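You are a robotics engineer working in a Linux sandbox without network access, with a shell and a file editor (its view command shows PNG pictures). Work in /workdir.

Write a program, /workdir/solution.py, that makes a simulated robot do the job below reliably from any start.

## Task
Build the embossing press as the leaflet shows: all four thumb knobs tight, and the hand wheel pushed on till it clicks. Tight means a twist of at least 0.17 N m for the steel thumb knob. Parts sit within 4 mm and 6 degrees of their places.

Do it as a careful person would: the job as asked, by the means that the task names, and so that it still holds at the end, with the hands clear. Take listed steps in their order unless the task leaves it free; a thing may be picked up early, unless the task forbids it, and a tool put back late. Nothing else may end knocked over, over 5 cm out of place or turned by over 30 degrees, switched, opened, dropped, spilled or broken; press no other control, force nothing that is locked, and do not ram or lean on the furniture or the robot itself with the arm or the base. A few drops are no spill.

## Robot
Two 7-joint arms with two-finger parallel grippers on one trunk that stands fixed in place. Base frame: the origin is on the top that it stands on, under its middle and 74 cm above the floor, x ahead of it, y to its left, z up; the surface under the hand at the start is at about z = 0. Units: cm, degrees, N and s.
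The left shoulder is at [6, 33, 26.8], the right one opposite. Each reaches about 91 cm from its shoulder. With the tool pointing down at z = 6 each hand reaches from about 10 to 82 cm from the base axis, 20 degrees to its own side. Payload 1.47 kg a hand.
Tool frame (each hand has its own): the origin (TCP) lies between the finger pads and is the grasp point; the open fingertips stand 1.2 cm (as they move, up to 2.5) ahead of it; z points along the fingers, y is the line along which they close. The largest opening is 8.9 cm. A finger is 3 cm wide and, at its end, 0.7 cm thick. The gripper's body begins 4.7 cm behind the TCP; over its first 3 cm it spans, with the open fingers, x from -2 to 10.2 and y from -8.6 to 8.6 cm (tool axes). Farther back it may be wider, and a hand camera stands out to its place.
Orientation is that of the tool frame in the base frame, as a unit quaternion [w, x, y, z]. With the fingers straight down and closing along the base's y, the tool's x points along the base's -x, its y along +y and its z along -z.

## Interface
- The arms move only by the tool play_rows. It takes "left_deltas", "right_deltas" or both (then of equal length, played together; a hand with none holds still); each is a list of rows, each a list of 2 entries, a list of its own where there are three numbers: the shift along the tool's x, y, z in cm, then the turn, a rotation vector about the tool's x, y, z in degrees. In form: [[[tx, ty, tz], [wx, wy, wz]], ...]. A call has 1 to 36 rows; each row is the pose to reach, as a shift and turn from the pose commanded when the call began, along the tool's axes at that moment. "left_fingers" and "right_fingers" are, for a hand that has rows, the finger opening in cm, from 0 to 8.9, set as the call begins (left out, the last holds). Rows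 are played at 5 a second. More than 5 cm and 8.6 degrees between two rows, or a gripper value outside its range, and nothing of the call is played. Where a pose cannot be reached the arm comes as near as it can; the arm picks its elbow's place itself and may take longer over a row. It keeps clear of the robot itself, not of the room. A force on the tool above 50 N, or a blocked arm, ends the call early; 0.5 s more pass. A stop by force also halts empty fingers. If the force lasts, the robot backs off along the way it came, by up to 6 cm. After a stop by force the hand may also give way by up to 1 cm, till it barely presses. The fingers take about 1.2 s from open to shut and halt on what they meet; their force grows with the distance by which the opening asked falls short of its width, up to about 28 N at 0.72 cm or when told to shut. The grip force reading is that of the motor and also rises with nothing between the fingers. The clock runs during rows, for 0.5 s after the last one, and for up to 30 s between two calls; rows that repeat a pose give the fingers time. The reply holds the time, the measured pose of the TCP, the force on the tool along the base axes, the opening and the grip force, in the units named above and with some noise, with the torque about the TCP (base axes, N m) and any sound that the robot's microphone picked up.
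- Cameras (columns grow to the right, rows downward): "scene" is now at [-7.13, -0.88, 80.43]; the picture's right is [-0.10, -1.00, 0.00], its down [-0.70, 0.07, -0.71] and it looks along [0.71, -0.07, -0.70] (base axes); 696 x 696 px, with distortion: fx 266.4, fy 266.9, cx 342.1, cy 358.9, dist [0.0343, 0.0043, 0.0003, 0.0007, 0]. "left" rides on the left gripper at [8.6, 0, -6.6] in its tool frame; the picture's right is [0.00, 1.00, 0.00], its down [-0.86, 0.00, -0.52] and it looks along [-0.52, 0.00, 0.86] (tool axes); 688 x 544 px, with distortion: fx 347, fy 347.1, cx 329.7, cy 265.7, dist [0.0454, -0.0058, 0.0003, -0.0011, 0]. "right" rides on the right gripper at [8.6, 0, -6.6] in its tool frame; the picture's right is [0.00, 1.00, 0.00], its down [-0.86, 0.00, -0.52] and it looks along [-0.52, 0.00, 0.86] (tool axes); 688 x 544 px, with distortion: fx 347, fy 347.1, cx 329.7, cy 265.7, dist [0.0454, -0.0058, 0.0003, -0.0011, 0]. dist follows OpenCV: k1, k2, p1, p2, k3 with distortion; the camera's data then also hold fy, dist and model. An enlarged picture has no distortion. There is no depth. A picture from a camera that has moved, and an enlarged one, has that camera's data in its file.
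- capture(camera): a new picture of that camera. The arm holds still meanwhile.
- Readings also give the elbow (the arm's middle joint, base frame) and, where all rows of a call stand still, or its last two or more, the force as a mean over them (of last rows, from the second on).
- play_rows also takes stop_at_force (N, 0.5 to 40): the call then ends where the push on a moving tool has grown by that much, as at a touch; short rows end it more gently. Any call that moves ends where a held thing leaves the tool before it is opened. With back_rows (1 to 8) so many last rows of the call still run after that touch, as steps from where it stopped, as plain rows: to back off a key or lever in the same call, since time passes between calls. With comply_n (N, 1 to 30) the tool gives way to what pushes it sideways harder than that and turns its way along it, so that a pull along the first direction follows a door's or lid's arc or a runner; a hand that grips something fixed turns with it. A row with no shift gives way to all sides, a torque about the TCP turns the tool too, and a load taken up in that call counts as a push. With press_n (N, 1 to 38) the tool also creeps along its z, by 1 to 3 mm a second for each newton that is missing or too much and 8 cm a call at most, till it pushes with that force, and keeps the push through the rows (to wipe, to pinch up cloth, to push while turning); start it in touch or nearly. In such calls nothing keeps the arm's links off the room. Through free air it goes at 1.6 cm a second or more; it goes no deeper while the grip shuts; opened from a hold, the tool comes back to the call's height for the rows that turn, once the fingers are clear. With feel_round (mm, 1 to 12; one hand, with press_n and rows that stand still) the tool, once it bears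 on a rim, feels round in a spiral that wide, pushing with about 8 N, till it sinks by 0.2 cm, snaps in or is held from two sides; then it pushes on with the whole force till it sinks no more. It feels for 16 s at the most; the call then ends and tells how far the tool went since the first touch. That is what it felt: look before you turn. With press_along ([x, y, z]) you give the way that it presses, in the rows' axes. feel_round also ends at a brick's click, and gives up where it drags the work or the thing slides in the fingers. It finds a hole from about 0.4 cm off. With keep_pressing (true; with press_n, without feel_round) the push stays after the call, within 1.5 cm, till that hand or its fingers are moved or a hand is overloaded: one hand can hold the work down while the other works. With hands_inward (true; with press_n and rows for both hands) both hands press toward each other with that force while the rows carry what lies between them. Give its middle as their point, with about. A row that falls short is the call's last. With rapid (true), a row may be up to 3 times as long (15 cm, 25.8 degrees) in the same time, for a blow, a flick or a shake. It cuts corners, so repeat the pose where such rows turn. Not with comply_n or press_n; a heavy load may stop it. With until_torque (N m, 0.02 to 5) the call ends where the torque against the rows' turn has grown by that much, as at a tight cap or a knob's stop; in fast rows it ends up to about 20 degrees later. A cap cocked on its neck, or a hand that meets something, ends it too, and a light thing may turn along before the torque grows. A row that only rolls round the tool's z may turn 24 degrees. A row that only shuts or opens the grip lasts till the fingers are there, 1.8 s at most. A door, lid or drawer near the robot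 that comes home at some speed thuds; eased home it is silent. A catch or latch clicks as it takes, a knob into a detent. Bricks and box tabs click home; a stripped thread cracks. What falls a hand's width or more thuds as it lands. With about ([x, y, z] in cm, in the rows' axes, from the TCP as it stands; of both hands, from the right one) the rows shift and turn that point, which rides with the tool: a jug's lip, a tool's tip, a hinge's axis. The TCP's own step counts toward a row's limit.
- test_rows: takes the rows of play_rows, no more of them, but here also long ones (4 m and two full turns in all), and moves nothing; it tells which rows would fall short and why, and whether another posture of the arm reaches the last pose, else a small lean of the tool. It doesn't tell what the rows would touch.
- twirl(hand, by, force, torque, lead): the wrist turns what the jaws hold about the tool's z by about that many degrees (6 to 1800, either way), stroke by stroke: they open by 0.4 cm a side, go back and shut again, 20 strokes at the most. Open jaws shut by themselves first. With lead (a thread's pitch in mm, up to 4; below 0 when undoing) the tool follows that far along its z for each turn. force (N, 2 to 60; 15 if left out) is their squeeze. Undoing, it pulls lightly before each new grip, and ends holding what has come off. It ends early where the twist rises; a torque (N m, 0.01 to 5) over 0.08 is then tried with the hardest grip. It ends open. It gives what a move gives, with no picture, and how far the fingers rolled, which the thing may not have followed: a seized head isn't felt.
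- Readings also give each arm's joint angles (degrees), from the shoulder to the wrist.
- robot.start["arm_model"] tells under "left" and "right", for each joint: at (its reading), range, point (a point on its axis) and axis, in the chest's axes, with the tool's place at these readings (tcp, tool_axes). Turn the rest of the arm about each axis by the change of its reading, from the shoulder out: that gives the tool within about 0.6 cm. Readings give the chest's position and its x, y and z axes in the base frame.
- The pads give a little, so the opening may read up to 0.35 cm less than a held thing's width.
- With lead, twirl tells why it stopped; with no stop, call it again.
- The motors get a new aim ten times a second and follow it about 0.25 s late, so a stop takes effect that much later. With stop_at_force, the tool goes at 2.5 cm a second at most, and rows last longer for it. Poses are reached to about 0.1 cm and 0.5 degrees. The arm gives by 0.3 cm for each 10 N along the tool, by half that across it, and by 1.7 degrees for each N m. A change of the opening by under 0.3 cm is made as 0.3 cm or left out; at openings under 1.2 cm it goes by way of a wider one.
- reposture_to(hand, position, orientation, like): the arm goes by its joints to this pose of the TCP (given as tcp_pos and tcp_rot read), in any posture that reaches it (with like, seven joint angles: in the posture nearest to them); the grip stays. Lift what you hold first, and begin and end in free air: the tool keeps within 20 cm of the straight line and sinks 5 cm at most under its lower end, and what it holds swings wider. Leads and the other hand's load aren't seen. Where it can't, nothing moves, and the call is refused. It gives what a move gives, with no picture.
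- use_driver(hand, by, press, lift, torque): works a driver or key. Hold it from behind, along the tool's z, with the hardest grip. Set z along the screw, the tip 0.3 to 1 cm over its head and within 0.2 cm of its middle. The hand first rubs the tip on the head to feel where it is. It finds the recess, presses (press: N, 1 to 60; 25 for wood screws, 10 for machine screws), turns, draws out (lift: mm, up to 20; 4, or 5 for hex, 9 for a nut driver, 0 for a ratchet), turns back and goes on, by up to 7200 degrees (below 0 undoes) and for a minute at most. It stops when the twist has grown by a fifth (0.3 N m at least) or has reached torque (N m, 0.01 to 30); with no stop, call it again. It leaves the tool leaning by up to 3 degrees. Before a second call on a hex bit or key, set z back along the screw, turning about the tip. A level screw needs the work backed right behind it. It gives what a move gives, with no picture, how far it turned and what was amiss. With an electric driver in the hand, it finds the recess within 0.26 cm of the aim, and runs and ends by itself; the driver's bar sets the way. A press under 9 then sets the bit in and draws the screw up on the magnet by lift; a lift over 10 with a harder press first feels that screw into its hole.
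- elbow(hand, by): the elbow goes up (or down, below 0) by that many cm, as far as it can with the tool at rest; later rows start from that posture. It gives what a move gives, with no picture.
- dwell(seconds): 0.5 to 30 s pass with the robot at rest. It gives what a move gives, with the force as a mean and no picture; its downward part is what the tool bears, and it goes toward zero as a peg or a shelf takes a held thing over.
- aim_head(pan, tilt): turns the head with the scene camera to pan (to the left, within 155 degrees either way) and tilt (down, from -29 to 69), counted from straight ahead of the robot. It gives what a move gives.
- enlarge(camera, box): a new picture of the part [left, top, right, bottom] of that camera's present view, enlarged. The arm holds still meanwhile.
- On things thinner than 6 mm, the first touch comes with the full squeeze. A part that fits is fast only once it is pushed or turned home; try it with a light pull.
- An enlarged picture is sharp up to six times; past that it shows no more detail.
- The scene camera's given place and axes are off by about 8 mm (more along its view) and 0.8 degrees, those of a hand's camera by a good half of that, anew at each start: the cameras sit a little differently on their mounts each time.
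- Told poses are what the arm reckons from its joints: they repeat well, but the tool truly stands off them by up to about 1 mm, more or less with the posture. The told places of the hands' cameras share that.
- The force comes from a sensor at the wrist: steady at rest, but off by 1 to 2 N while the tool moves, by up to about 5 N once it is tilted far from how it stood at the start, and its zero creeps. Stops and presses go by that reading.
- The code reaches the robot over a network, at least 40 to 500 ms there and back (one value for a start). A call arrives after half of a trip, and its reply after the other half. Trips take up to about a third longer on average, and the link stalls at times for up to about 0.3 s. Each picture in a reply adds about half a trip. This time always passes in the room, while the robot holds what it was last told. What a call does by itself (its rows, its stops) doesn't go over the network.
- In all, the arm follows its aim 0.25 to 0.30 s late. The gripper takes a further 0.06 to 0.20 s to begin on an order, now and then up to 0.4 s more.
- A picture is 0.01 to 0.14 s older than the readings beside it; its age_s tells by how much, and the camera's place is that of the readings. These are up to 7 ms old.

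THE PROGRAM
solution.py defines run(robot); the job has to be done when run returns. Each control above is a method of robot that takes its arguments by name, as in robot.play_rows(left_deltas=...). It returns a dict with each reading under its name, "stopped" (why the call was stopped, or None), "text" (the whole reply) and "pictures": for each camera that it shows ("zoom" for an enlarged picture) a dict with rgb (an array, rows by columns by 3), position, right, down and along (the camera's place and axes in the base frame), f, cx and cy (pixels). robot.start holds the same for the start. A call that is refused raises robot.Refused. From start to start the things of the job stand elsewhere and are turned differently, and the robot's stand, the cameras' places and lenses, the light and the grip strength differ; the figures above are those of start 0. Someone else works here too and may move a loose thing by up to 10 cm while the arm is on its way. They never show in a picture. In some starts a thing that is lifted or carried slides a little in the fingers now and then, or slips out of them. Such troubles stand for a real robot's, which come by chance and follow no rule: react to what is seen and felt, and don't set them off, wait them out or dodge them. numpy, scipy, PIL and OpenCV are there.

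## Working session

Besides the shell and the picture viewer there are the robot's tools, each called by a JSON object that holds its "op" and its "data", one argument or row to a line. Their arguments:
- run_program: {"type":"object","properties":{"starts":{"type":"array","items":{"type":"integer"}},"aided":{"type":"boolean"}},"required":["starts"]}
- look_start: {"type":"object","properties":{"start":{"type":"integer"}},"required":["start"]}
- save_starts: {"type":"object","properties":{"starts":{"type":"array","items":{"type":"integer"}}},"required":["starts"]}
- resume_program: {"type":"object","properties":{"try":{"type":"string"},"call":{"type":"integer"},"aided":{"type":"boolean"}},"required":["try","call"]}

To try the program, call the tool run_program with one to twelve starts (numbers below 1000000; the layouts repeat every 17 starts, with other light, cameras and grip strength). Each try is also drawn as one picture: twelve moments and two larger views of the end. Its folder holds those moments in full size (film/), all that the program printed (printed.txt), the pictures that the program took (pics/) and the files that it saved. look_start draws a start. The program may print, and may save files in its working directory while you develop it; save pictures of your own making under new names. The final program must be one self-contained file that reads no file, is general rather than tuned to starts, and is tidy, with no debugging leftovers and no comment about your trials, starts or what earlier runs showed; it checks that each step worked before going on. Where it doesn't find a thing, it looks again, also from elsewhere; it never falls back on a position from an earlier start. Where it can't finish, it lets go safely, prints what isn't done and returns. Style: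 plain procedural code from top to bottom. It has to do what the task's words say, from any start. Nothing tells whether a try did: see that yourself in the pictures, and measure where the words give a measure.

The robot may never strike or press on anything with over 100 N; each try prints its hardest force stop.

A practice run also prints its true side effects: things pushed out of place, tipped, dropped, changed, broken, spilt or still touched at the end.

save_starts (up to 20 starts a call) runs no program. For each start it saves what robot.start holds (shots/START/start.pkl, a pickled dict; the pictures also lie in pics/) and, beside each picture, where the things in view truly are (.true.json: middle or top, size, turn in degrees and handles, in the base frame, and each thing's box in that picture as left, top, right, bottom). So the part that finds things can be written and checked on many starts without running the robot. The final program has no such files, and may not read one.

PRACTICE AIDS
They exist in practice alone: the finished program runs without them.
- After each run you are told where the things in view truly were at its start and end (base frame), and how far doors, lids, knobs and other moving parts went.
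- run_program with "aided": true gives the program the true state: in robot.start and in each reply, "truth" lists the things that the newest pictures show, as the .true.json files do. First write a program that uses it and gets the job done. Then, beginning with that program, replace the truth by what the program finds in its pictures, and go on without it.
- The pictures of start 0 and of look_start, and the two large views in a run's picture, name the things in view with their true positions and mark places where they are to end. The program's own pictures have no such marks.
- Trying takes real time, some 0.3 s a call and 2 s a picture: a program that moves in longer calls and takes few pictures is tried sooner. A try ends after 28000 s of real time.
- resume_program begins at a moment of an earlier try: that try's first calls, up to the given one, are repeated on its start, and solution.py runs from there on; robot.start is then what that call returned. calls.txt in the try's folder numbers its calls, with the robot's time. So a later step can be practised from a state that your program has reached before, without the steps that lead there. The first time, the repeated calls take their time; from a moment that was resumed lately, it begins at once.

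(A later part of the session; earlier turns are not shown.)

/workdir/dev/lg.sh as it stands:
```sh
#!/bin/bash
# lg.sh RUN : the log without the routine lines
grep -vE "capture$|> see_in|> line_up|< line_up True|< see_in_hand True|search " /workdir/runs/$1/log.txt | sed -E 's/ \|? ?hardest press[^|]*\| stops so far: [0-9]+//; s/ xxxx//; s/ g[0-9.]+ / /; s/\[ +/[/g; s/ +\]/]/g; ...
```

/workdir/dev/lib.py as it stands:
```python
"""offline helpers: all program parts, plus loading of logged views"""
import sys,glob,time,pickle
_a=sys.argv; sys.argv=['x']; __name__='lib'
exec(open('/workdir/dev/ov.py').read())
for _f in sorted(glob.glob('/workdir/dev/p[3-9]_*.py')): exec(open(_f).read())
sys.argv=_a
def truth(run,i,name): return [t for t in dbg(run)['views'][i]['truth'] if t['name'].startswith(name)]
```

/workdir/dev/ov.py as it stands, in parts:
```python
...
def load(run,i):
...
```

View /workdir/start0/pics/000_scene.png

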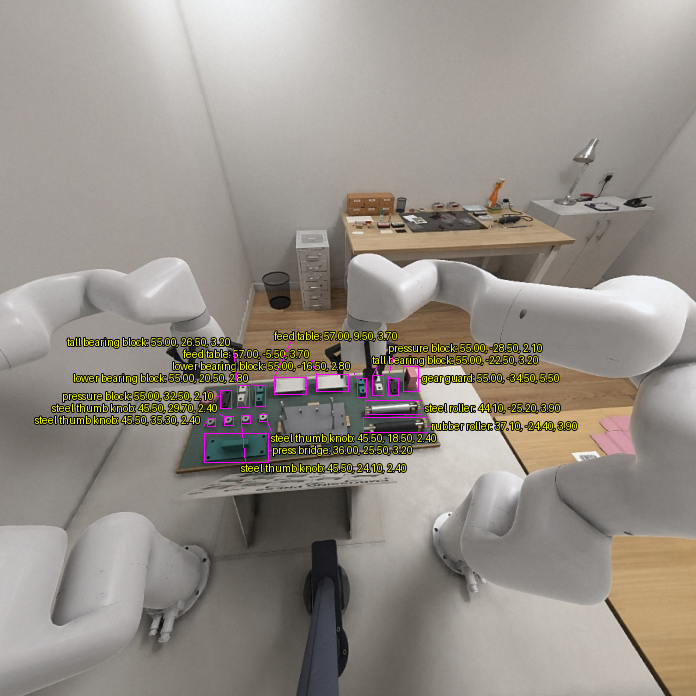

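```bash
cd /workdir; ls runs; ls runs/015_start17 runs/015_start17/film; nproc; free -g; dev/lg.sh 015_start17 260 | head -90
```

```text
002_start1
003_start0
004_start0
005_start0
006_start0
007_start12
007_start3
007_start4
007_start9
008_start0
009_start0
010_start0
011_start0
012_start0
013_start0
014_start0
015_start17
015_start18
015_start22
015_start26
015_start29
015_start30
runs/015_start17:
calls.txt
dbg.pkl
film
film.png
log.txt
pics
printed.txt
solution.py

runs/015_start17/film:
00_0s.png
01_37s.png
02_91s.png
03_130s.png
04_189s.png
05_296s.png
06_415s.png
07_642s.png
08_806s.png
09_1012s.png
10_1299s.png
11_1482s.png
2
               total        used        free      shared  buff/cache   available
Mem:               3           0           3           0           0           3
Swap:              0           0           0
#1 t4 l reposture_to position=[51.0, 26.0, 34.0] like=[9.61, -12.68, -0.0, 114.68, -1.79, 68.16, 10.14] orientation=[-0.0, 1.0, -0.0, 0.09] -> [51. 26.01 33.99] rel[-0. -10. 0.1] F[-0.3 0.2 0.2] M[-0.03 -0.05 -0.01] w8.88 j[8 -13 1 115 -2 68 10] el[5. 33. 57.]
#2 t6 l deltas=3 fingers=8.9 -> [50.99 26. 33.99] rel[-0. -10. 0.] F[-0.1 0.3 0.] M[-0.05 -0.02 -0.01] w8.88 j[8 -13 1 115 -2 68 10] el[5. 33. 57.] e[-0.01 -0. -0.01]
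#4 t12 r reposture_to position=[51.0, -26.0, 34.0] like=[9.67, -12.65, -0.0, 114.64, -1.79, 68.16, 10.18] orientation=[-0.0, 1.0, -0.0, 0.09] -> [51.01 -25.97 34.02] rel[-0.1 -9.8 -0.1] F[0.1 0. 0.1] M[-0.01 0.03 0.] w8.88 j[9 -12 0 114 -2 68 10] el[5. -33. 56
#5 t13 r deltas=3 fingers=8.9 -> [50.99 -25.97 34.] rel[-0.1 -9.8 0.] F[0. 0. 0.] M[0. 0.02 0.] w8.88 j[9 -12 0 114 -2 68 10] el[5. -33. 56.] e[-0.01 0.02 -0.]
> calibrate left
 #7 t16 r reposture_to position=[51.0, -29.92, 32.0] like=[8.0, -13.54, -3.31, 118.75, -1.75, 64.8, 5.31] orientation=[-0.0, 1.0, -0.0, 0.09] -> [51.03 -29.93 32.02] rel[-0. -9.8 0.] F[0.3 -0.1 0.1] M[0. 0.07 0.01] w8.88 j[7 -13 -3 118 -2 65 5] el[4. -34. 57.]
 #8 t18 l reposture_to position=[41.75, 9.92, 21.49] like=[25.14, -13.34, -0.0, 136.64, 23.69, 50.4, 10.91] orientation=[0.17, 0.98, -0.0, 0.0] -> [41.74 9.93 21.48] rel[-20.1 0.1 0.1] F[-0.1 0. -0.2] M[0. -0.02 -0.01] w8.88 j[26 -13 0 137 24 50 11] el[5. 34. 
 #10 t21 l reposture_to position=[41.75, 3.08, 20.7] like=[39.91, 0.57, -0.0, 119.87, -0.0, 59.56, -50.08] orientation=[0.0, -0.71, 0.71, 0.0] -> [41.74 3.08 20.72] rel[-0.1 0.1 -89.9] F[-0.2 0. 0.4] M[0.01 -0.03 0.01] w8.88 j[34 1 6 120 0 60 -50] el[10. 29. 5
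 #12 t25 l reposture_to position=[46.71, 3.08, 20.0] like=[32.41, 18.78, 0.0, 95.98, 8.66, 78.97, 29.73] orientation=[0.0, 0.99, -0.0, -0.14] -> [46.72 3.07 19.99] rel[0.1 16.1 0.] F[0.4 -0.1 0.2] M[0.01 0.03 -0.01] w8.88 j[33 19 0 96 9 79 30] el[18. 25. 53.] 
 #14 t27 l deltas=2 -> [46.73 3.09 21.98] rel[-0.1 16. -0.1] F[0. 0. 0.] M[0.01 0. 0.] w8.88 j[33 18 0 94 9 82 30] el[18. 25. 53.] e[0.01 0.01 -0.03]
 #15 t30 l reposture_to position=[41.75, 3.08, 20.7] like=[39.92, 0.58, 0.0, 119.86, -0.0, 59.56, 129.92] orientation=[0.0, 0.71, 0.71, 0.0] -> [41.75 3.07 20.64] rel[-0.1 -0.3 90.3] F[0. 0. 0.] M[0.01 -0.01 0.] w8.88 j[43 1 -3 120 0 59 130] el[10. 29. 56.] 
 #17 t34 l reposture_to position=[35.57, 3.08, 21.72] like=[51.1, -16.31, 0.0, 139.51, -19.23, 46.92, 63.1] orientation=[-0.0, 0.99, -0.0, 0.16] -> [35.6 3.07 21.77] rel[-0.1 -18.1 -0.3] F[-0.1 0. 0.1] M[0. -0.01 0.] w8.88 j[50 -16 2 140 -19 47 62] el[4. 35. 5
 #19 t37 l reposture_to position=[41.75, -1.43, 28.31] like=[47.15, 9.57, -0.0, 95.18, -6.84, 82.67, 48.47] orientation=[-0.09, 1.0, -0.0, -0.0] -> [41.76 -1.45 28.28] rel[9.9 0.1 -0.2] F[-0.3 0.2 0.1] M[-0.02 -0.05 -0.01] w8.88 j[47 10 0 95 -7 82 48] el[13. 2
< calibrate [0.14 0.4 -0.44 -0.08 -0.48 -0.32 -0.38] base [41.46 3.18 2.7] r[-0. -0. 0.06]
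> calibrate right
 #21 t42 l reposture_to position=[51.0, 36.08, 32.0] like=[8.0, -13.82, -10.97, 118.78, -2.33, 64.82, -2.07] orientation=[-0.0, 1.0, -0.0, 0.09] -> [51.06 35.97 32.] rel[0.1 -9.9 0.1] F[0.2 -0.1 0.1] M[0.01 0.02 0.] w8.88 j[9 -14 -12 119 -3 65 -2] el[4. 34. 57
 #22 t43 r reposture_to position=[41.75, -3.76, 21.49] like=[33.02, -7.68, -0.0, 131.59, 23.0, 47.24, 18.58] orientation=[-0.17, 0.98, -0.0, -0.0] -> [41.65 -3.65 21.45] rel[19.6 -0. 0.2] F[-0.1 0. -0.1] M[0.02 -0.03 0.02] w8.88 j[32 -8 2 131 23 48 19] el[7. -
 #24 t48 r reposture_to position=[41.75, 3.08, 20.7] like=[45.29, 8.32, 0.0, 110.37, 0.0, 61.3, 135.28] orientation=[0.0, -0.71, 0.71, 0.0] -> [41.71 3.15 20.65] rel[0.1 -0. -90.] F[0.1 0.1 0.1] M[-0.01 0.01 0.] w8.88 j[45 8 0 110 0 61 135] el[13. -26. 55.] 
 #26 t52 r reposture_to position=[46.71, 3.08, 20.0] like=[37.43, 26.0, 0.0, 85.57, 9.76, 81.38, 34.85] orientation=[0.0, 0.99, -0.0, -0.14] -> [46.68 3.1 19.94] rel[-0.1 16.1 0.] F[-0.5 -0.1 0.3] M[0.01 -0.1 0.] w8.88 j[37 26 1 86 9 82 35] el[20. -22. 51.] 
 #28 t54 r deltas=2 -> [46.66 3.12 22.11] rel[-0.1 16.1 0.] F[-0.7 0. 0.3] M[0.01 -0.12 -0.01] w8.88 j[37 25 1 83 9 84 36] el[20. -23. 51.] e[-0.05 0.03 0.06]
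 #29 t57 r reposture_to position=[41.75, 3.08, 20.7] like=[45.29, 8.32, -0.0, 110.38, 0.0, 61.29, -44.72] orientation=[0.0, 0.71, 0.71, 0.0] -> [41.68 3.11 20.71] rel[-0.1 -0.1 90.2] F[-0.3 -0.1 0.4] M[0.02 -0.04 0.] w8.88 j[43 8 3 110 0 61 -44] el[13. -26. 55
 #31 t61 r reposture_to position=[35.57, 3.08, 21.72] like=[56.38, -6.48, 0.0, 129.51, -20.07, 48.55, 68.63] orientation=[-0.0, 0.99, -0.0, 0.16] -> [35.53 3.13 21.67] rel[-0. -17.9 -0.1] F[0.5 -0.3 -0.2] M[0.04 0.08 0.01] w8.88 j[48 -6 8 130 -19 48 68] el[7. 
 #33 t64 r reposture_to position=[41.75, 7.6, 28.31] like=[51.44, 19.55, 0.0, 81.56, -6.22, 86.75, 52.21] orientation=[0.09, 1.0, -0.0, 0.0] -> [41.81 7.63 28.24] rel[-10.1 -0.2 0.1] F[-0.3 0.2 0.2] M[-0.03 -0.04 0.] w8.88 j[51 20 1 82 -7 87 52] el[15. -22. 53
< calibrate [0.36 -0.04 -1. -0.33 -0.29 -0.29 -0.38] base [41.54 3.11 2.7] r[-0. -0. -0.15]
#35 t68 r reposture_to position=[51.0, -29.92, 32.0] like=[8.0, -13.54, -3.31, 118.75, -1.75, 64.8, 5.31] orientation=[-0.0, 1.0, -0.0, 0.09] -> [51.09 -29.78 32.03] rel[-0.1 -10. 0.] F[0.1 -0.1 0.2] M[0.01 0.02 0.] w8.88 j[8 -13 -3 119 -2 65 6] el[4. -34. 57.
#36 t71 l reposture_to position=[51.0, 25.08, 32.0] like=[10.82, -12.31, 0.0, 117.57, -2.06, 64.93, 11.54] orientation=[-0.0, 1.0, -0.0, 0.09] -> [51.02 25.18 31.96] rel[0.1 -9.9 0.1] F[0. 0. 0.1] M[-0.01 0. -0.01] w8.88 j[14 -12 -2 118 -3 65 12] el[5. 34. 56.
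#37 t73 l fingers=8.9 deltas=2 -> [51.04 25.05 31.96] rel[0.1 -10. 0.1] F[0. 0. 0.] M[-0.01 -0.01 -0.01] w8.88 j[14 -12 -2 118 -3 65 12] el[5. 33. 57.] e[0.04 -0.03 -0.04]
#39 t76 l reposture_to position=[51.0, 36.08, 32.0] like=[8.0, -13.82, -10.97, 118.78, -2.33, 64.82, -2.07] orientation=[-0.0, 1.0, -0.0, 0.09] -> [51. 35.99 31.94] rel[0.1 -9.9 0.1] F[-0.2 -0.3 0.3] M[0.05 -0.03 0.01] w8.88 j[8 -14 -11 119 -2 65 -2] el[4. 34.
#40 t79 r reposture_to position=[51.0, -18.92, 32.0] like=[18.86, -9.2, 0.0, 114.4, -3.53, 65.37, 20.05] orientation=[-0.0, 1.0, -0.0, 0.09] -> [50.96 -19.06 31.97] rel[-0.1 -10. 0.] F[0.1 -0.1 0.] M[0.02 0.02 0.] w8.88 j[19 -9 0 115 -4 65 20] el[6. -33. 57.] 
#41 t81 r fingers=8.9 deltas=2 -> [50.95 -18.9 31.96] rel[-0.1 -10. 0.] F[-0.1 -0.3 -0.2] M[0.05 -0.01 0.01] w8.88 j[19 -9 0 114 -4 65 20] el[6. -33. 57.] e[-0.05 0.02 -0.04]
> take_stock 
< take_stock True bridge [35.9 25.5 1.6] [0. 0. -0.]; feed table [57.1 -5.5 1.5] [-0. 0. -0.]; hand wheel [54.9 38. 1.5] [-0. 0. 30.]; pressure block [55. -28.6 1.5] [0. 0. -0.]; feed table [57. 9.5 1.6] [-0. -0. -180.]; lower block [55. -16.6 1.5] [0. -0. 180
> pick lower block ((0, -7.8, 0),) STATE 42
 #43 t91 r reposture_to position=[55.05, -16.57, 22.0] like=[18.53, 9.39, 0.0, 106.81, 0.08, 63.77, 18.59] orientation=[-0.0, 1.0, -0.0, -0.0] -> [55.06 -16.57 22.] rel[0.1 0.1 0.] F[-0.2 0. 0.1] M[0. -0.05 0.] w8.88 j[18 9 0 107 0 64 18] el[16. -30. 55.] 
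 #44 t93 r fingers=4.2 deltas=4 -> [55.04 -16.62 12.15] rel[0.1 0.1 0.] F[-0.5 0. 0.3] M[0.01 -0.08 0.] w4.16 j[18 16 0 115 0 49 18] el[19. -29. 53.] e[-0.01 -0.05 -0.05]
 fit [45] lower block share 0.98 [55. -16.58 1.54] r[0.14 -0.1 179.98] moved [-0.05 -0.02 0.04] [-0.01 0.08 0.09] err[-0. -0.08 0.04]
 #46 t95 r fingers=4.2 deltas=2 -> [54.96 -16.56 10.28] rel[0.1 0.1 0.] F[-0.3 0. 0.2] M[0.01 -0.05 0.] w4.16 j[18 18 0 116 0 46 18] el[19. -29. 53.] e[-0.04 0.03 0.04]
 #47 t99 r force=5 deltas=11 -> [55.04 -16.57 5.72] rel[0.1 0.1 0.] F[-0.2 -0.1 0.1] M[0.02 -0.03 0.01] w4.16 j[18 23 0 117 0 40 18] el[21. -28. 52.] e[0.04 0.02 -0.02]
 fit [48] lower block share 0.99 [54.97 -16.59 1.59] r[0.43 -0.11 179.82] moved [-0.03 -0.01 0.05] [0.01 0.19 -0.16] err[-0.03 -0.09 0.09]
 #49 t102 r deltas=5 fingers=1.3 -> [55.04 -16.57 5.73] rel[0.1 0.1 0.] F[-0.3 -0.1 0.2] M[0.02 -0.06 0.01] w2.21 j[18 23 0 117 0 40 18] el[21. -28. 52.] e[0.03 0.01 -0.01]
 #50 t104 r deltas=4 -> [55.01 -16.56 8.74] rel[0.1 0.1 0.] F[-0.4 0. -0.4] M[0. -0.06 -0.01] w2.21 j[18 20 0 116 0 44 18] el[20. -28. 53.] e[0. 0.02 0.]
< pick right room 1.47 held [0. 0. 4.2] r[0. 180. 0.]
> slide_on lower block
 #51 t106 r deltas=7 -> [48.25 -10.63 18.88] rel[0.1 0.1 0.] F[-0.1 0. -0.3] M[0.01 -0.02 0.] w2.21 j[23 4 5 119 0 57 28] el[12. -30. 56.] e[-0.01 0.01 -0.01]
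 #52 t108 r deltas=4 -> [41.53 -4.68 18.85] rel[0.1 0.1 0.] F[-0.2 -0.2 -0.4] M[0.03 -0.03 0.] w2.21 j[28 0 10 124 0 56 38] el[10. -30. 56.] e[0.01 0.01 -0.04]
 #53 t110 r deltas=2 -> [41.56 -4.69 18.84] rel[0.1 0.1 0.] F[-0.2 0. -0.4] M[0.01 -0.03 0.] w2.21 j[28 0 10 124 0 56 38] el[10. -30. 56.] e[0.04 0. -0.05]
 #54 t111 r deltas=2 -> [41.56 -4.69 18.85] rel[0.1 0.1 0.] F[-0.3 -0.1 -0.4] M[0.02 -0.04 0.] w2.21 j[28 0 10 124 0 56 38] el[10. -30. 56.] e[0.04 0. -0.04]
 fit [55] lower block share 0.95 [41.5 -4.74 14.66] r[0.18 -0.18 179.84] moved [-0.05 -0.06 0.] [0. 0. -0.16] err[0. -0.04 0.06]
 fit [55] lower block share 0.95 [41.5 -4.75 14.7] r[0.84 -0.37 179.91] moved [-0.05 -0.07 0.04] [0.12 0.42 -0.09] err[0.01 -0.05 0.1]
 fit [55] base share 0.68 [41.56 3.12 2.7] r[-0. -0. -0.16] moved [0.03 0.02 0.] [0. 0. -0.01] 
 #56 t114 r deltas=2 -> [41.6 -4.58 16.86] rel[-0.1 -0.1 0.1] F[-0.3 0. -0.4] M[0.01 -0.05 0.] w2.21 j[28 1 10 126 0 53 39] el[11. -29. 56.] e[0.01 0.04 -0.03]
 fit [57] lower block share 0.98 [41.53 -4.67 12.67] r[-0.17 0.18 179.88] moved [-0.03 -0.02 0.] [0. 0.01 -0.07] err[-0.07 -0.07 0.07]
 fit [57] lower block share 0.98 [41.55 -4.67 12.72] r[0.42 0.01 179.93] moved [-0.01 -0.03 0.05] [0.1 0.38 -0.03] err[-0.05 -0.07 0.12]
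 fit [57] base share 0.68 [41.54 3.13 2.7] r[-0. -0. -0.16] moved [-0.03 0.01 0.] [0. 0. -0.] 
 #58 t116 r deltas=2 -> [41.62 -4.62 16.76] rel[-0.1 -0.1 0.1] F[-0.3 0. -0.4] M[0. -0.04 0.01] w2.21 j[28 1 10 126 -1 53 39] el[11. -29. 56.] e[0.03 -0.03 -0.03]
 #59 t122 r force=6 deltas=27 -> [41.57 -4.58 7.69] rel[-0.1 -0.2 0.1] F[-0.2 0.1 -0.3] M[-0.01 -0.03 0.01] w2.21 j[29 11 10 131 -3 38 41] el[15. -27. 55.] e[-0.02 0.01 0.05]
 > let_go lower block
 #60 t124 r deltas=3 fingers=3.2 -> [41.56 -4.59 7.68] rel[-0.1 -0.1 0.1] F[-0.2 0.2 0.2] M[-0.03 -0.04 0.] w3.15 j[29 11 10 131 -3 38 41] el[15. -27. 55.] e[-0.03 -0. 0.03]
 #61 t127 r deltas=6 -> [41.62 -4.57 14.66] rel[-0.1 -0.2 0.1] F[-0.5 0.2 0.1] M[-0.03 -0.07 -0.01] w3.15 j[28 3 11 127 -1 49 39] el[12. -29. 56.] e[0.04 0.01 0.01]
 fit [62] lower block share 0.85 [41.55 -4.58 2.78] r[0.87 -1.23 179.63] moved [0.04 0.09 0.09] [0.78 0.55 -0.2] err[-0.03 -0.1 0.08]
 < let_go True
< slide_on True
> pick lower block ((0, 7.8, 0),) STATE 62
 #63 t130 r deltas=4 -> [41.62 -4.6 22.01] rel[-0.1 -0.1 0.] F[-0.3 0.1 0.1] M[0. -0.05 0.] w3.15 j[28 -2 11 121 0 61 38] el[9. -30. 56.] e[0.03 -0.02 0.02]
 #64 t132 r reposture_to position=[51.0, -29.92, 32.0] like=[8.0, -13.54, -3.31, 118.75, -1.75, 64.8, 5.31] orientation=[-0.0, 1.0, -0.0, 0.09] -> [51. -29.8 31.95] rel[-0.1 -10. -0.1] F[0. 0.1 0.1] M[-0.01 0.01 0.] w3.15 j[8 -14 -4 119 -2 65 6] el[4. -34. 57.
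 #65 t135 l reposture_to position=[54.98, 20.47, 22.0] like=[14.34, 7.18, 0.0, 109.63, -0.02, 63.2, 14.41] orientation=[-0.0, 1.0, 0.0, -0.0] -> [55. 20.57 22.07] rel[-0.1 0.2 0.2] F[-0.3 0.4 0.2] M[-0.05 -0.05 0.] w8.88 j[16 7 -1 109 0 64 14] el[15. 31. 55.] 
 #66 t138 l fingers=4.2 deltas=4 -> [54.9 20.46 12.16] rel[-0. -0.1 0.2] F[-0.1 0. 0.1] M[0. -0.03 -0.01] w4.16 j[15 14 -1 118 0 48 14] el[18. 30. 54.] e[-0.08 -0.01 -0.04]
 fit [67] lower block share 0.96 [54.95 20.47 1.53] r[-0.08 0.07 -179.73] moved [-0.03 -0. 0.02] [0.02 0.04 0.21] err[-0.05 -0.03 0.03]
 #68 t140 l fingers=4.2 deltas=2 -> [54.97 20.46 10.21] rel[-0. -0.1 0.2] F[-0.1 -0.1 0.1] M[0. -0.02 0.] w4.16 j[15 16 -1 119 0 45 14] el[19. 30. 53.] e[0.02 -0.01 -0.02]
 #69 t143 l force=5 deltas=11 -> [54.92 20.46 5.7] rel[-0. -0.1 0.2] F[0.1 0.1 0.1] M[-0.02 0. 0.] w4.16 j[15 21 -1 120 0 39 14] el[21. 29. 52.] e[-0.03 -0.01 -0.03]
 fit [70] lower block share 0.98 [54.92 20.47 1.56] r[-0.26 0.12 -179.84] moved [-0.03 -0. 0.03] [0.03 0.12 -0.11] err[-0.08 -0.03 0.06]
 #71 t147 l deltas=5 fingers=1.3 -> [54.93 20.46 5.73] rel[-0. -0.1 0.2] F[-0.8 0.4 0.7] M[-0.03 -0.06 0.] w2.21 j[15 21 -1 120 0 39 14] el[21. 29. 52.] e[-0.02 -0.01 0.01]
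 #72 t149 l deltas=5 -> [54.98 20.46 8.68] rel[-0. -0.1 0.2] F[-0.2 0.2 -0.3] M[-0.03 -0.04 0.] w2.21 j[15 18 -1 119 0 43 14] el[19. 29. 53.] e[0.03 -0.01 -0.04]
< pick left room 1.40 held [0. 0. 4.2] r[-0. -180. -0.]
> slide_on lower block
 #73 t151 l deltas=7 -> [48.19 15.74 18.86] rel[0. 0.1 0.2] F[-0.1 0.2 -0.4] M[-0.02 -0.01 0.] w2.21 j[19 0 3 124 0 56 22] el[11. 31. 56.] e[-0.01 0.02 -0.03]
 #74 t153 l deltas=4 -> [41.47 10.98 18.9] rel[0. 0.1 0.2] F[-0.1 0.1 -0.3] M[-0.01 -0.02 -0.01] w2.21 j[24 -7 8 132 1 56 31] el[7. 32. 57.] e[0.02 0. 0.01]
 #75 t155 l deltas=2 -> [41.5 11. 18.91] rel[0. 0.1 0.2] F[-0.1 0.2 -0.3] M[-0.01 -0.03 -0.01] w2.21 j[24 -7 8 132 1 56 31] el[7. 32. 57.] e[0.05 0.02 0.02]
 #76 t156 l deltas=2 -> [41.5 11. 18.9] rel[0. 0.1 0.2] F[-0.2 0. -0.2] M[0.01 -0.04 -0.02] w2.21 j[24 -7 8 132 1 56 31] el[7. 32. 57.] e[0.05 0.02 0.01]
 fit [77] lower block share 0.96 [41.46 10.96 14.7] r[-0.19 0. -179.75] moved [-0.03 -0.04 0.] [0. 0. 0.02] err[-0.04 -0.04 0.]
 fit [77] lower block share 0.94 [41.4 10.97 14.68] r[-1.37 0.62 -179.72] moved [-0.09 -0.03 -0.02] [0.39 0.76 0.04] err[-0.08 -0.04 -0.02]
 fit [77] base share 0.69 [41.49 3.17 2.7] r[-0. -0. 0.06] moved [0.03 -0.01 -0.] [0. -0. 0.01] 
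 #78 t158 l deltas=2 -> [41.51 10.98 16.91] rel[0. 0.1 0.2] F[-0.1 0.2 -0.2] M[-0.01 -0.02 0.] w2.21 j[24 -6 8 133 1 52 31] el[8. 31. 56.] e[-0.01 -0.03 0.02]
 fit [79] lower block share 0.96 [41.46 10.94 12.71] r[-0.2 0.01 -179.67] moved [-0.01 -0. 0.] [0. 0.01 0.08] err[-0.14 -0.06 0.01]
 fit [79] lower block share 0.97 [41.39 10.94 12.67] r[-1.39 0.29 -179.6] moved [-0.08 0. -0.05] [0.18 0.77 0.15] err[-0.19 -0.06 -0.03]
 fit [79] base share 0.70 [41.47 3.17 2.7] r[-0. -0. 0.07] moved [-0.03 0. 0.] [-0. -0. 0.] 
 #80 t161 l deltas=2 -> [41.51 10.96 16.78] rel[0. 0.1 -0.3] F[-0.1 0.2 -0.2] M[-0.01 -0.02 0.] w2.21 j[24 -5 8 133 1 52 31] el[8. 31. 56.] e[0.01 -0.06 -0.01]
 #81 t167 l force=6 deltas=27 -> [41.52 11.02 7.62] rel[0. 0.1 -0.3] F[-0.1 0.2 -0.3] M[-0.03 -0.02 0.] w2.21 j[23 5 8 139 -1 36 32] el[13. 29. 55.] e[0.02 0. -0.02]
 > let_go lower block
 #82 t170 l deltas=3 fingers=3.2 -> [41.53 11.01 7.64] rel[0. 0.1 -0.3] F[-0.2 0.2 0.2] M[-0.03 -0.04 0.] w3.15 j[23 5 8 139 -1 36 32] el[13. 29. 55.] e[0.03 -0.01 0.]
```

```bash
cd /workdir; for r in 22 26; do echo == $r; grep -n -B8 -A14 "left the tool" runs/015_start$r/log.txt | sed -E 's/\[ +/[/g; s/ +\]/]/g; s/ +/ /g' | cut -c1-420; done
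```

```text
== 22
118- #68 t136 l fingers=4.2 deltas=2 -> [54.95 10.51 10.25] rel[0.1 0.1 0.2] F[-0.2 0.1 -0.1] M[0. -0.04 0.02] w4.17 g0.1 j[24 22 1 110 -1 48 25] el[20. 27. 52.] e[0.02 -0.02 0.02]
119- #69 t139 l force=5 deltas=11 -> [54.93 10.5 5.76] rel[0.1 0.1 0.2] F[0.1 0. 0.1] M[0.02 0.01 0.02] w4.17 g0.1 j[24 26 1 112 -1 42 26] el[22. 26. 51.] e[0. -0.03 0.03]
120- #70 l capture
121- fit [70] lower block share 0.99 [54.9 10.52 1.55] r[-0.01 0.26 0.18] moved [-0.02 -0. 0.02] [0.02 0.13 -0.08] err[-0.1 0.02 0.05] true yaw 90.0 tilt 0
122- #71 t142 l deltas=5 fingers=1.3 -> [54.94 10.5 5.77] rel[0.1 0.1 0.2] F[0.2 0. -0.2] M[0.05 0.05 0.01] w2.21 g24.6 j[24 26 1 112 -1 42 26] el[22. 26. 51.] e[0.01 -0.02 0.04]
123- #72 t144 l deltas=5 -> [54.9 10.49 8.72] rel[0.1 0.1 0.2] F[0. 0. -0.4] M[0.02 0. 0.01] w2.21 g24.5 j[24 23 1 111 -1 46 26] el[21. 26. 52.] e[-0.03 -0.03 -0.01]
124-< pick left room 1.47 held [-0. -0. 4.2] r[-180. 0. 0.]
125-> slide_on lower block
126: #73 t146 l deltas=7 -> [50.51 7.46 18.95] rel[0.1 -0. 0.3] F[0.1 0. -0.1] M[0. 0.01 0.02] w1.23 g0.1 j[26 10 4 111 -1 59 31] el[15. 28. 55.] e[2.32 1.67 0.06] | heard: thud | stopped in row 6 (left hand): the held thing left the tool; the commanded pose is now the measured one
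127- > line_up lower block
128- #74 t148 l deltas=5 -> [41.5 1.01 18.89] rel[0.1 0.1 0.2] F[0. 0. -0.2] M[0.02 0. 0.01] w1.23 g0.0 j[33 4 9 119 -1 57 43] el[12. 28. 56.] e[0.04 -0.05 -0.]
129- #75 l capture
130- < line_up False
131-< slide_on False
132-#76 t150 l deltas=3 -> [41.45 1.04 24.97] rel[0.1 0.1 0.3] F[-0.2 0. -0.4] M[0.02 -0.03 0.01] w1.23 g0.1 j[33 1 9 112 0 67 42] el[10. 29. 56.] e[-0.02 -0.01 0.08]
133-#77 t152 l reposture_to position=[51.0, 15.33, 32.0] like=[23.13, -6.7, 0.0, 111.77, -4.29, 65.79, 24.59] orientation=[-0.0, 1.0, -0.0, 0.09] -> [50.98 15.17 31.98] rel[0.1 -9.9 -0.2] F[-0.1 -0.1 -0.1] M[0.03 -0.03 0.02] w1.23 g0.0 j[23 -6 0 112 -4 66 25] el[8. 32. 56.] 
134-#78 t155 l fingers=8.9 deltas=2 -> [51.03 15.39 31.99] rel[-0. -9.9 -0.2] F[0. -0.2 -0.2] M[0.04 -0.02 0.01] w8.85 g0.0 j[23 -7 0 112 -4 66 24] el[8. 32. 57.] e[0.03 0.06 -0.01]
135-#79 l capture
136-#80 t158 l reposture_to position=[51.0, 26.33, 32.0] like=[9.14, -12.68, -0.0, 117.96, -1.75, 64.87, 9.76] orientation=[-0.0, 1.0, -0.0, 0.09] -> [51.03 26.22 32.05] rel[0.1 -9.9 -0.2] F[0. -0.5 0.] M[0.08 -0.01 0.02] w8.85 g0.0 j[9 -13 0 118 -2 65 10] el[5. 33. 56.] 
137-#81 t160 r reposture_to position=[51.0, -28.67, 32.0] like=[8.0, -13.25, -1.79, 118.5, -1.64, 64.81, 6.78] orientation=[-0.0, 1.0, -0.0, 0.09] -> [50.97 -28.8 32.06] rel[-0.1 -9.8 0.] F[0.1 0.1 0.] M[-0.03 0.01 0.] w3.16 g0.1 j[8 -13 -2 118 -2 65 7] el[4. -33. 56.] 
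138-#82 t163 r fingers=8.9 deltas=2 -> [50.99 -28.65 32.] rel[-0.1 -9.8 0.] F[0.2 0. 0.1] M[-0.01 0.03 0.] w8.88 g0.0 j[8 -13 -2 118 -2 65 7] el[5. -33. 57.] e[-0.01 0.02 0.]
139-#83 r capture
140-> take_stock 
== 26
247- #135 t222 r force=5 deltas=11 -> [56.97 4.42 6.42] rel[-0.1 -0.1 -90.2] F[-0.5 -0.3 -0.2] M[0.05 -0.06 -0.01] w7.6 g0.1 j[37 42 -1 84 0 54 126] el[25. -19. 45.] e[-0.01 0. 0.01]
248- #136 r capture
249- fit [136] feed table share 0.98 [56.98 4.49 1.52] r[0.31 0.05 -0.12] moved [0. 0.07 -0.03] [0.26 0.02 -0.02] err[-0.02 -0.02 0.02] true yaw 90.0 tilt 0
250- #137 t224 r deltas=5 fingers=4.7 -> [56.98 4.4 6.46] rel[-0.1 -0.1 -90.2] F[-0.4 -1.3 0.9] M[0.08 -0.04 0.] w5.6 g23.1 j[37 42 -1 84 0 54 126] el[25. -19. 45.] e[0. -0.02 0.05]
251- #138 t226 r deltas=5 -> [57. 4.42 9.41] rel[-0.1 -0.1 -90.2] F[-0.3 -0.3 -1.2] M[0.05 -0.04 -0.01] w5.6 g22.7 j[37 40 -1 83 1 57 126] el[24. -19. 46.] e[0.02 0. 0.]
252-< pick right room 4.03 held [0. 0. 4.86] r[127.28 -127.28 0.]
253-> slide_on feed table
254- #139 t228 r deltas=8 -> [46.07 13.09 19.6] rel[-0.1 -0.1 -90.1] F[-0.4 -0.3 -1.1] M[0.05 -0.06 -0.01] w5.6 g22.9 j[48 29 1 83 -1 68 140] el[18. -19. 50.] e[-0.03 -0.03 0.04]
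255: #140 t230 r deltas=4 -> [46.12 13.08 11.74] rel[0.3 0.4 -90.2] F[-0.3 -0.4 -0.2] M[0.07 -0.03 -0.01] w4.72 g0.1 j[48 33 1 90 0 57 139] el[20. -18. 48.] e[0.02 -0.04 0.08] | stopped in row 4 (right hand): the held thing left the tool; the commanded pose is now the measured one
256- > line_up feed table
257- #141 t231 r deltas=2 -> [46.12 13.07 11.73] rel[0.3 0.4 -90.2] F[-0.3 -0.3 -0.2] M[0.06 -0.04 -0.01] w4.72 g0.1 j[48 33 1 90 0 57 139] el[20. -18. 48.] e[0.02 -0.05 0.07]
258- #142 r capture
259- < line_up False
260-< slide_on False
261-#143 t232 r deltas=3 -> [46.09 13.07 17.76] rel[0.3 0.4 -90.2] F[-0.5 -0.5 -0.2] M[0.09 -0.07 -0.01] w4.72 g0.0 j[48 30 1 85 0 65 139] el[19. -19. 50.] e[-0.01 -0.04 0.09]
262-#144 t234 r deltas=3 -> [46.12 13.11 21.94] rel[0.3 0.4 -90.1] F[-0.4 -0.4 -0.1] M[0.07 -0.06 -0.01] w4.72 g0.0 j[48 28 1 80 0 71 139] el[18. -19. 50.] e[0.02 0.01 0.01]
263-#145 t237 r reposture_to position=[51.0, -20.19, 32.0] like=[17.22, -9.97, -0.0, 115.2, -3.25, 65.25, 18.33] orientation=[-0.0, 1.0, -0.0, 0.09] -> [51.04 -20.22 32.] rel[-0. -10.2 -0.1] F[-0.4 -0.6 -0.3] M[0.1 -0.06 0.] w4.72 g0.1 j[18 -10 0 115 -3 65 18] el[6. -33. 57.] 
264-#146 t239 l reposture_to position=[51.0, 34.81, 32.0] like=[8.0, -13.84, -9.37, 118.87, -2.22, 64.81, -0.51] orientation=[-0.0, 1.0, -0.0, 0.09] -> [50.97 34.88 31.95] rel[-0. -10.2 -0.1] F[-0.5 -0.6 0.1] M[0.09 -0.07 0.01] w6.12 g0.1 j[8 -14 -9 119 -2 64 -1] el[4. 34. 56.] 
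265-#147 t241 l fingers=8.9 deltas=2 -> [51. 34.74 32.05] rel[-0. -10.2 -0.1] F[-0.7 -0.4 0.] M[0.08 -0.1 0.] w8.88 g0.1 j[8 -14 -9 119 -2 65 -1] el[4. 34. 56.] e[0. -0.07 0.05]
266-#148 l capture
267-#149 t243 l reposture_to position=[51.0, 45.81, 32.0] like=[8.0, -10.9, -23.04, 115.18, -1.83, 65.2, -14.38] orientation=[-0.0, 1.0, -0.0, 0.09] -> [51. 45.78 31.97] rel[-0. -10.2 -0.1] F[-0.5 -0.2 0.4] M[0.05 -0.07 0.] w8.88 g0.1 j[7 -11 -22 116 -2 65 -15] el[5. 35. 56.] 
268-#150 t245 r reposture_to position=[51.0, -9.19, 32.0] like=[29.98, -1.38, 0.0, 105.82, -5.41, 66.96, 31.71] orientation=[-0.0, 1.0, -0.0, 0.09] -> [50.98 -9.3 31.98] rel[-0. -10.1 -0.2] F[-0.3 -0.5 -0.5] M[0.09 -0.03 0.01] w4.72 g0.0 j[22 -2 7 106 -5 67 32] el[10. -31. 56.] 
269-#151 t248 r fingers=8.9 deltas=2 -> [51. -9.2 31.99] rel[-0. -10.1 -0.2] F[-0.4 -0.3 -0.6] M[0.05 -0.06 0.] w8.88 g0.0 j[22 -2 7 106 -5 67 32] el[10. -31. 56.] e[-0. -0.01 -0.01]
```

```bash
cd /workdir; for r in 17 18 22 26 29 30; do echo == $r; cat runs/015_start$r/printed.txt | tail -12; grep -c "left the tool" runs/015_start$r/log.txt; grep "< see_in_hand" runs/015_start$r/log.txt | sed -E 's/ +/ /g' | awk '{print}' | wc -l; done; grep -h "< see_in_hand\|< pick" runs/015_start29/log.txt | sed -E 's/\[ +/[/g; s/ +\]/]/g; s/ +/ /g' | head -70
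```

```text
== 17
calls 447 real 2677 cpu 30
0
34
== 18
    _run(robot)
    ~~~~^^^^^^^
  File "solution.py", line 1002, in run
    calibrate(hand)
    ~~~~~~~~~^^^^^^
  File "solution.py", line 1044, in outer
    out = inner(*a, **k)
  File "solution.py", line 742, in calibrate
    raise Trouble('the base of the press could not be measured')
<run_path>.Trouble: the base of the press could not be measured

calls 19 real 32 cpu 4
0
0
== 22
    build()
    ~~~~~^^
  File "solution.py", line 1013, in build
    hand, part = pick(kind, seat)
                 ~~~~^^^^^^^^^^^^
  File "solution.py", line 1044, in outer
    out = inner(*a, **k)
  File "solution.py", line 876, in pick
    raise Trouble(f'no {kind} could be taken up')
<run_path>.Trouble: no lower block could be taken up

calls 242 real 932 cpu 388
1
4
== 26
    build()
    ~~~~~^^
  File "solution.py", line 1013, in build
    hand, part = pick(kind, seat)
                 ~~~~^^^^^^^^^^^^
  File "solution.py", line 1044, in outer
    out = inner(*a, **k)
  File "solution.py", line 876, in pick
    raise Trouble(f'no {kind} could be taken up')
<run_path>.Trouble: no feed table could be taken up

calls 203 real 399 cpu 48
1
8
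== 29
    build()
    ~~~~~^^
  File "solution.py", line 1013, in build
    hand, part = pick(kind, seat)
                 ~~~~^^^^^^^^^^^^
  File "solution.py", line 1044, in outer
    out = inner(*a, **k)
  File "solution.py", line 876, in pick
    raise Trouble(f'no {kind} could be taken up')
<run_path>.Trouble: no hand wheel could be taken up

calls 580 real 2270 cpu 44
0
34
== 30
    build()
    ~~~~~^^
  File "solution.py", line 1013, in build
    hand, part = pick(kind, seat)
                 ~~~~^^^^^^^^^^^^
  File "solution.py", line 1044, in outer
    out = inner(*a, **k)
  File "solution.py", line 876, in pick
    raise Trouble(f'no {kind} could be taken up')
<run_path>.Trouble: no lower block could be taken up

calls 106 real 220 cpu 48
0
0
< pick right room 1.41 held [-0. 0. 4.2] r[-0. -180. -0.]
 < see_in_hand True held [-0.05 -0. 4.19] r[-0.12 180. -0.]
 < see_in_hand True held [-0.02 -0.01 4.19] r[-0.02 179.99 -0.]
< pick left room 1.44 held [0. 0. 4.2] r[0. -180. 0.]
 < see_in_hand True held [-0.04 -0.04 4.2] r[-0.11 -180. 0.]
 < see_in_hand True held [-0.04 -0.07 4.2] r[-0.16 -180. 0.01]
< pick right room 2.11 held [-1. 0. 1.58] r[-127.28 127.28 0.]
 < see_in_hand True held [-1. 0.02 1.58] r[-127.37 127.18 -0.02]
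 < see_in_hand True held [-1.01 0.04 1.57] r[-127.37 127.17 -0.02]
< pick left room 4.05 held [0. 0. 4.86] r[-127.28 127.28 0.]
 < see_in_hand True held [-0.08 0.09 4.96] r[-127.15 127.36 -1.2]
 < see_in_hand True held [-0.1 0.06 4.95] r[-127.13 127.37 -1.2]
< pick right room 4.07 held [0. 0. 4.86] r[127.28 -127.28 -0.]
 < see_in_hand True held [0.04 0.01 4.86] r[-127.16 127.4 -0.]
 < see_in_hand True held [0.02 0.03 4.86] r[-127.04 127.51 -0.01]
< pick right room 2.24 held [0. 0. 4.4] r[-180. 0. -0.]
 < see_in_hand True held [-0.01 0. 4.4] r[-180. 0.1 -0.01]
 < see_in_hand True held [0. -0. 4.4] r[-180. 0.18 -0.02]
< pick left room 2.29 held [0. -0. 4.4] r[-180. 0. 0.]
 < see_in_hand True held [0. -0.04 4.4] r[180. -0.15 0.01]
 < see_in_hand True held [-0.01 -0.05 4.4] r[180. -0.22 0.01]
< pick right room 99.00 held [-2. 0. 1.58] r[127.28 -127.28 -0.]
 < see_in_hand True held [-1.99 0.02 1.58] r[127.43 -127.13 -0.01]
 < see_in_hand True held [-1.99 -0. 1.58] r[127.43 -127.12 -0.01]
< pick right room 1.77 held [0. -0. 2.09] r[-127.28 -127.28 0.]
 < see_in_hand True held [-0.06 -0.02 2.09] r[-127.24 -127.31 0.01]
 < see_in_hand True held [-0.08 -0.03 2.09] r[-127.21 -127.34 0.01]
< pick left room 3.11 held [-0. 0. 2.09] r[-127.28 127.28 -0.]
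 < see_in_hand True held [0.02 0.01 2.09] r[-127.27 127.29 -0.]
 < see_in_hand True held [-0.02 0.01 2.09] r[-127.35 127.21 -0.01]
< pick left room 3.45 held [-0. 0. 3.9] r[-127.28 127.28 -0.]
 < see_in_hand True held [-0.03 0.03 3.9] r[-127.35 127.21 -0.01]
 < see_in_hand True held [-0.06 0.01 3.9] r[-127.32 127.23 -0.02]
< pick left room 0.98 held [0. -0. 3.04] r[-178.46 -23.49 0.]
 < see_in_hand True held [0.06 -0. 3.04] r[-178.46 -23.5 -0.01]
 < see_in_hand True held [0.09 -0.02 3.04] r[-178.46 -23.5 -0.01]
< pick left room 0.97 held [0. 0. 3.04] r[178.46 23.49 0.]
 < see_in_hand True held [0.03 0. 3.04] r[178.46 23.5 0.01]
 < see_in_hand True held [0.05 -0. 3.04] r[178.46 23.51 0.01]
< pick left room 0.99 held [0. 0. 3.04] r[-178.46 23.49 -0.]
 < see_in_hand True held [0.08 0.03 3.04] r[-178.46 23.49 -0.01]
 < see_in_hand True held [0.13 0.02 3.04] r[-178.46 23.49 -0.02]
< pick left room 4.73 held [0. 0. 3.04] r[178.46 -23.49 0.]
 < see_in_hand True held [0.05 0.01 3.04] r[-178.46 23.5 -0.01]
 < see_in_hand True held [0.04 0.01 3.04] r[-178.46 23.51 -0.01]
< pick right room 99.00 held [-0.5 -0. 8.23] r[127.28 -127.28 -0.]
 < see_in_hand True held [-0.5 0.02 8.23] r[-127.31 127.24 -0.01]
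 < see_in_hand True held [-0.48 0.03 8.23] r[-127.31 127.23 -0.03]
< pick left room 99.00 held [0. 0. 3.07] r[-178.46 23.49 -0.]
 < see_in_hand True held [0.07 0. 2.74] r[-178.43 23.68 0.71]
 < see_in_hand True held [0.06 0.01 2.74] r[-178.44 23.64 0.71]
```

```bash
cd /workdir; cat dev/c1.py; python3 - <<'E'
import json,glob
f=sorted(glob.glob('/workdir/shots/0/pics/*scene*.true.json')+glob.glob('/workdir/shots/0/*scene*.true.json'))
print(f)
d=json.load(open(f[0]))
for t in (d if isinstance(d,list) else d.get('things',d)): print(t)
E
ls shots; ls runs/015_start17/pics | head -30
```

```text
exec(open('/workdir/dev/lib.py').read())
run='015_start29'
for i in sorted(dbg(run)['views']):
    t=truth(run,i,'hand wheel')
    if t and i in (39,413,419,421,428): print(i,t)
print(truth(run,419,'rubber'),truth(run,419,'press b'))
def cal(views,base,hand,verbose=True):
    leeway = [.5, .5, .5, .6, .6, .6, .3] + [2, 2, .01, .001, .001, 5] + [.04] * 3 * len(views)
    x = np.zeros(len(leeway))
    def guess(x):
        return [corrected(dict(view, told=frame(slip) @ view['told']), x[:7]) for view, slip in zip(views, x[13:].reshape(-1, 3))], base @ nudge(x[7:13])
    def misfits(x):
        cameras, T = guess(x)
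        return np.concatenate([misfit(camera, T, match) for camera, match in zip(cameras, matches)])
    for reach in (1, .7, .5, .35, .25, .17, .12, .1, .08):
        cameras, T = guess(x)
        matches = [match_edges(camera, KIT['base'], T, reach) for camera in cameras]
        x = adjust(x, leeway, misfits, reach)
        print(reach,x[:13],len(misfits(x))/sum(m['count'] for m in matches),(abs(misfits(x))<.06).sum()/sum(m['count'] for m in matches))
    return guess(x)
run='015_start18'; state(run,99)
cams,T=cal([load(run,i) for i in (9,11,13,15,17,19)],W['base']['left'],'left')
sheet([draw(v,[('base',T)]) for v in cams],3)
['/workdir/shots/0/pics/000_scene.true.json']
{'name': 'lower bearing block', 'centre': [55.0, -16.5, 2.8], 'size': [2.2, 7.2, 2.6], 'yaw': 90.0, 'tilt': 0, 'foot_top_z': [1.5, 4.1], 'box': [357, 378, 366, 397]}
{'name': 'tall bearing block', 'centre': [55.0, -22.5, 3.2], 'size': [2.2, 7.2, 3.4], 'yaw': 90.0, 'tilt': 0, 'foot_top_z': [1.5, 4.9], 'box': [372, 375, 383, 395]}
{'name': 'pressure block', 'centre': [55.0, -28.5, 2.1], 'size': [2.2, 7.2, 1.2], 'yaw': 90.0, 'tilt': 0, 'foot_top_z': [1.5, 2.7], 'box': [388, 378, 398, 395]}
{'name': 'feed table', 'centre': [57.0, -5.5, 3.7], 'size': [11.6, 5.6, 4.4], 'yaw': 90.0, 'tilt': 0, 'foot_top_z': [1.5, 5.9], 'box': [316, 374, 348, 391]}
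{'name': 'lower bearing block', 'centre': [55.0, 20.5, 2.8], 'size': [2.2, 7.2, 2.6], 'yaw': 90.0, 'tilt': 0, 'foot_top_z': [1.5, 4.1], 'box': [255, 385, 265, 406]}
{'name': 'tall bearing block', 'centre': [55.0, 26.5, 3.2], 'size': [2.2, 7.2, 3.4], 'yaw': 90.0, 'tilt': 0, 'foot_top_z': [1.5, 4.9], 'box': [237, 385, 249, 407]}
{'name': 'pressure block', 'centre': [55.0, 32.5, 2.1], 'size': [2.2, 7.2, 1.2], 'yaw': 90.0, 'tilt': 0, 'foot_top_z': [1.5, 2.7], 'box': [220, 390, 231, 408]}
{'name': 'feed table', 'centre': [57.0, 9.5, 3.7], 'size': [11.6, 5.6, 4.4], 'yaw': 90.0, 'tilt': 0, 'foot_top_z': [1.5, 5.9], 'box': [274, 377, 306, 394]}
{'name': 'steel roller', 'centre': [44.1, -25.2, 3.9], 'size': [3.3, 3.3, 18.9], 'yaw': 180.0, 'tilt': 90, 'foot_top_z': [2.0, 5.8], 'box': [365, 400, 421, 414]}
{'name': 'rubber roller', 'centre': [37.1, -24.4, 3.9], 'size': [3.3, 3.3, 20.5], 'yaw': 180.0, 'tilt': 90, 'foot_top_z': [2.0, 5.8], 'box': [363, 417, 427, 432]}
{'name': 'press bridge', 'centre': [36.0, 25.5, 3.2], 'size': [17.8, 7.2, 3.4], 'yaw': 90.0, 'tilt': 0, 'foot_top_z': [1.5, 4.9], 'box': [204, 433, 268, 462]}
{'name': 'gear guard', 'centre': [55.0, -34.5, 5.5], 'size': [2.8, 5.2, 8.0], 'yaw': 90.0, 'tilt': 0, 'foot_top_z': [1.5, 9.5], 'box': [403, 366, 418, 391]}
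{'name': 'steel thumb knob', 'centre': [45.5, 18.5, 2.4], 'size': [2.5, 2.5, 1.7], 'yaw': 90.0, 'tilt': 0, 'foot_top_z': [1.5, 3.2], 'box': [259, 414, 267, 421]}
{'name': 'steel thumb knob', 'centre': [45.5, 24.1, 2.4], 'size': [2.5, 2.5, 1.7], 'yaw': 90.0, 'tilt': 0, 'foot_top_z': [1.5, 3.2], 'box': [241, 415, 250, 423]}
{'name': 'steel thumb knob', 'centre': [45.5, 29.7, 2.4], 'size': [2.5, 2.5, 1.7], 'yaw': 90.0, 'tilt': 0, 'foot_top_z': [1.5, 3.2], 'box': [224, 416, 233, 425]}
{'name': 'steel thumb knob', 'centre': [45.5, 35.3, 2.4], 'size': [2.5, 2.5, 1.7], 'yaw': 90.0, 'tilt': 0, 'foot_top_z': [1.5, 3.2], 'box': [207, 418, 215, 426]}
0
1
10
11
12
13
14
15
16
2
3
4
5
6
7
8
9
000_left.json
000_left.png
000_right.json
000_right.png
000_scene.json
000_scene.png
004_left.json
004_left.png
008_right.json
008_right.png
012_left.json
012_left.png
014_left.json
014_left.png
017_left.json
017_left.png
021_left.json
021_left.png
023_left.json
023_left.png
026_left.json
026_left.png
030_right.json
030_right.png
032_right.json
032_right.png
035_right.json
035_right.png
039_right.json
039_right.png
```

```bash
cd /workdir; python3 dev/ov.py 015_start17 3 raw 9 11 13 16 38 42
```

```text
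(no output)
```

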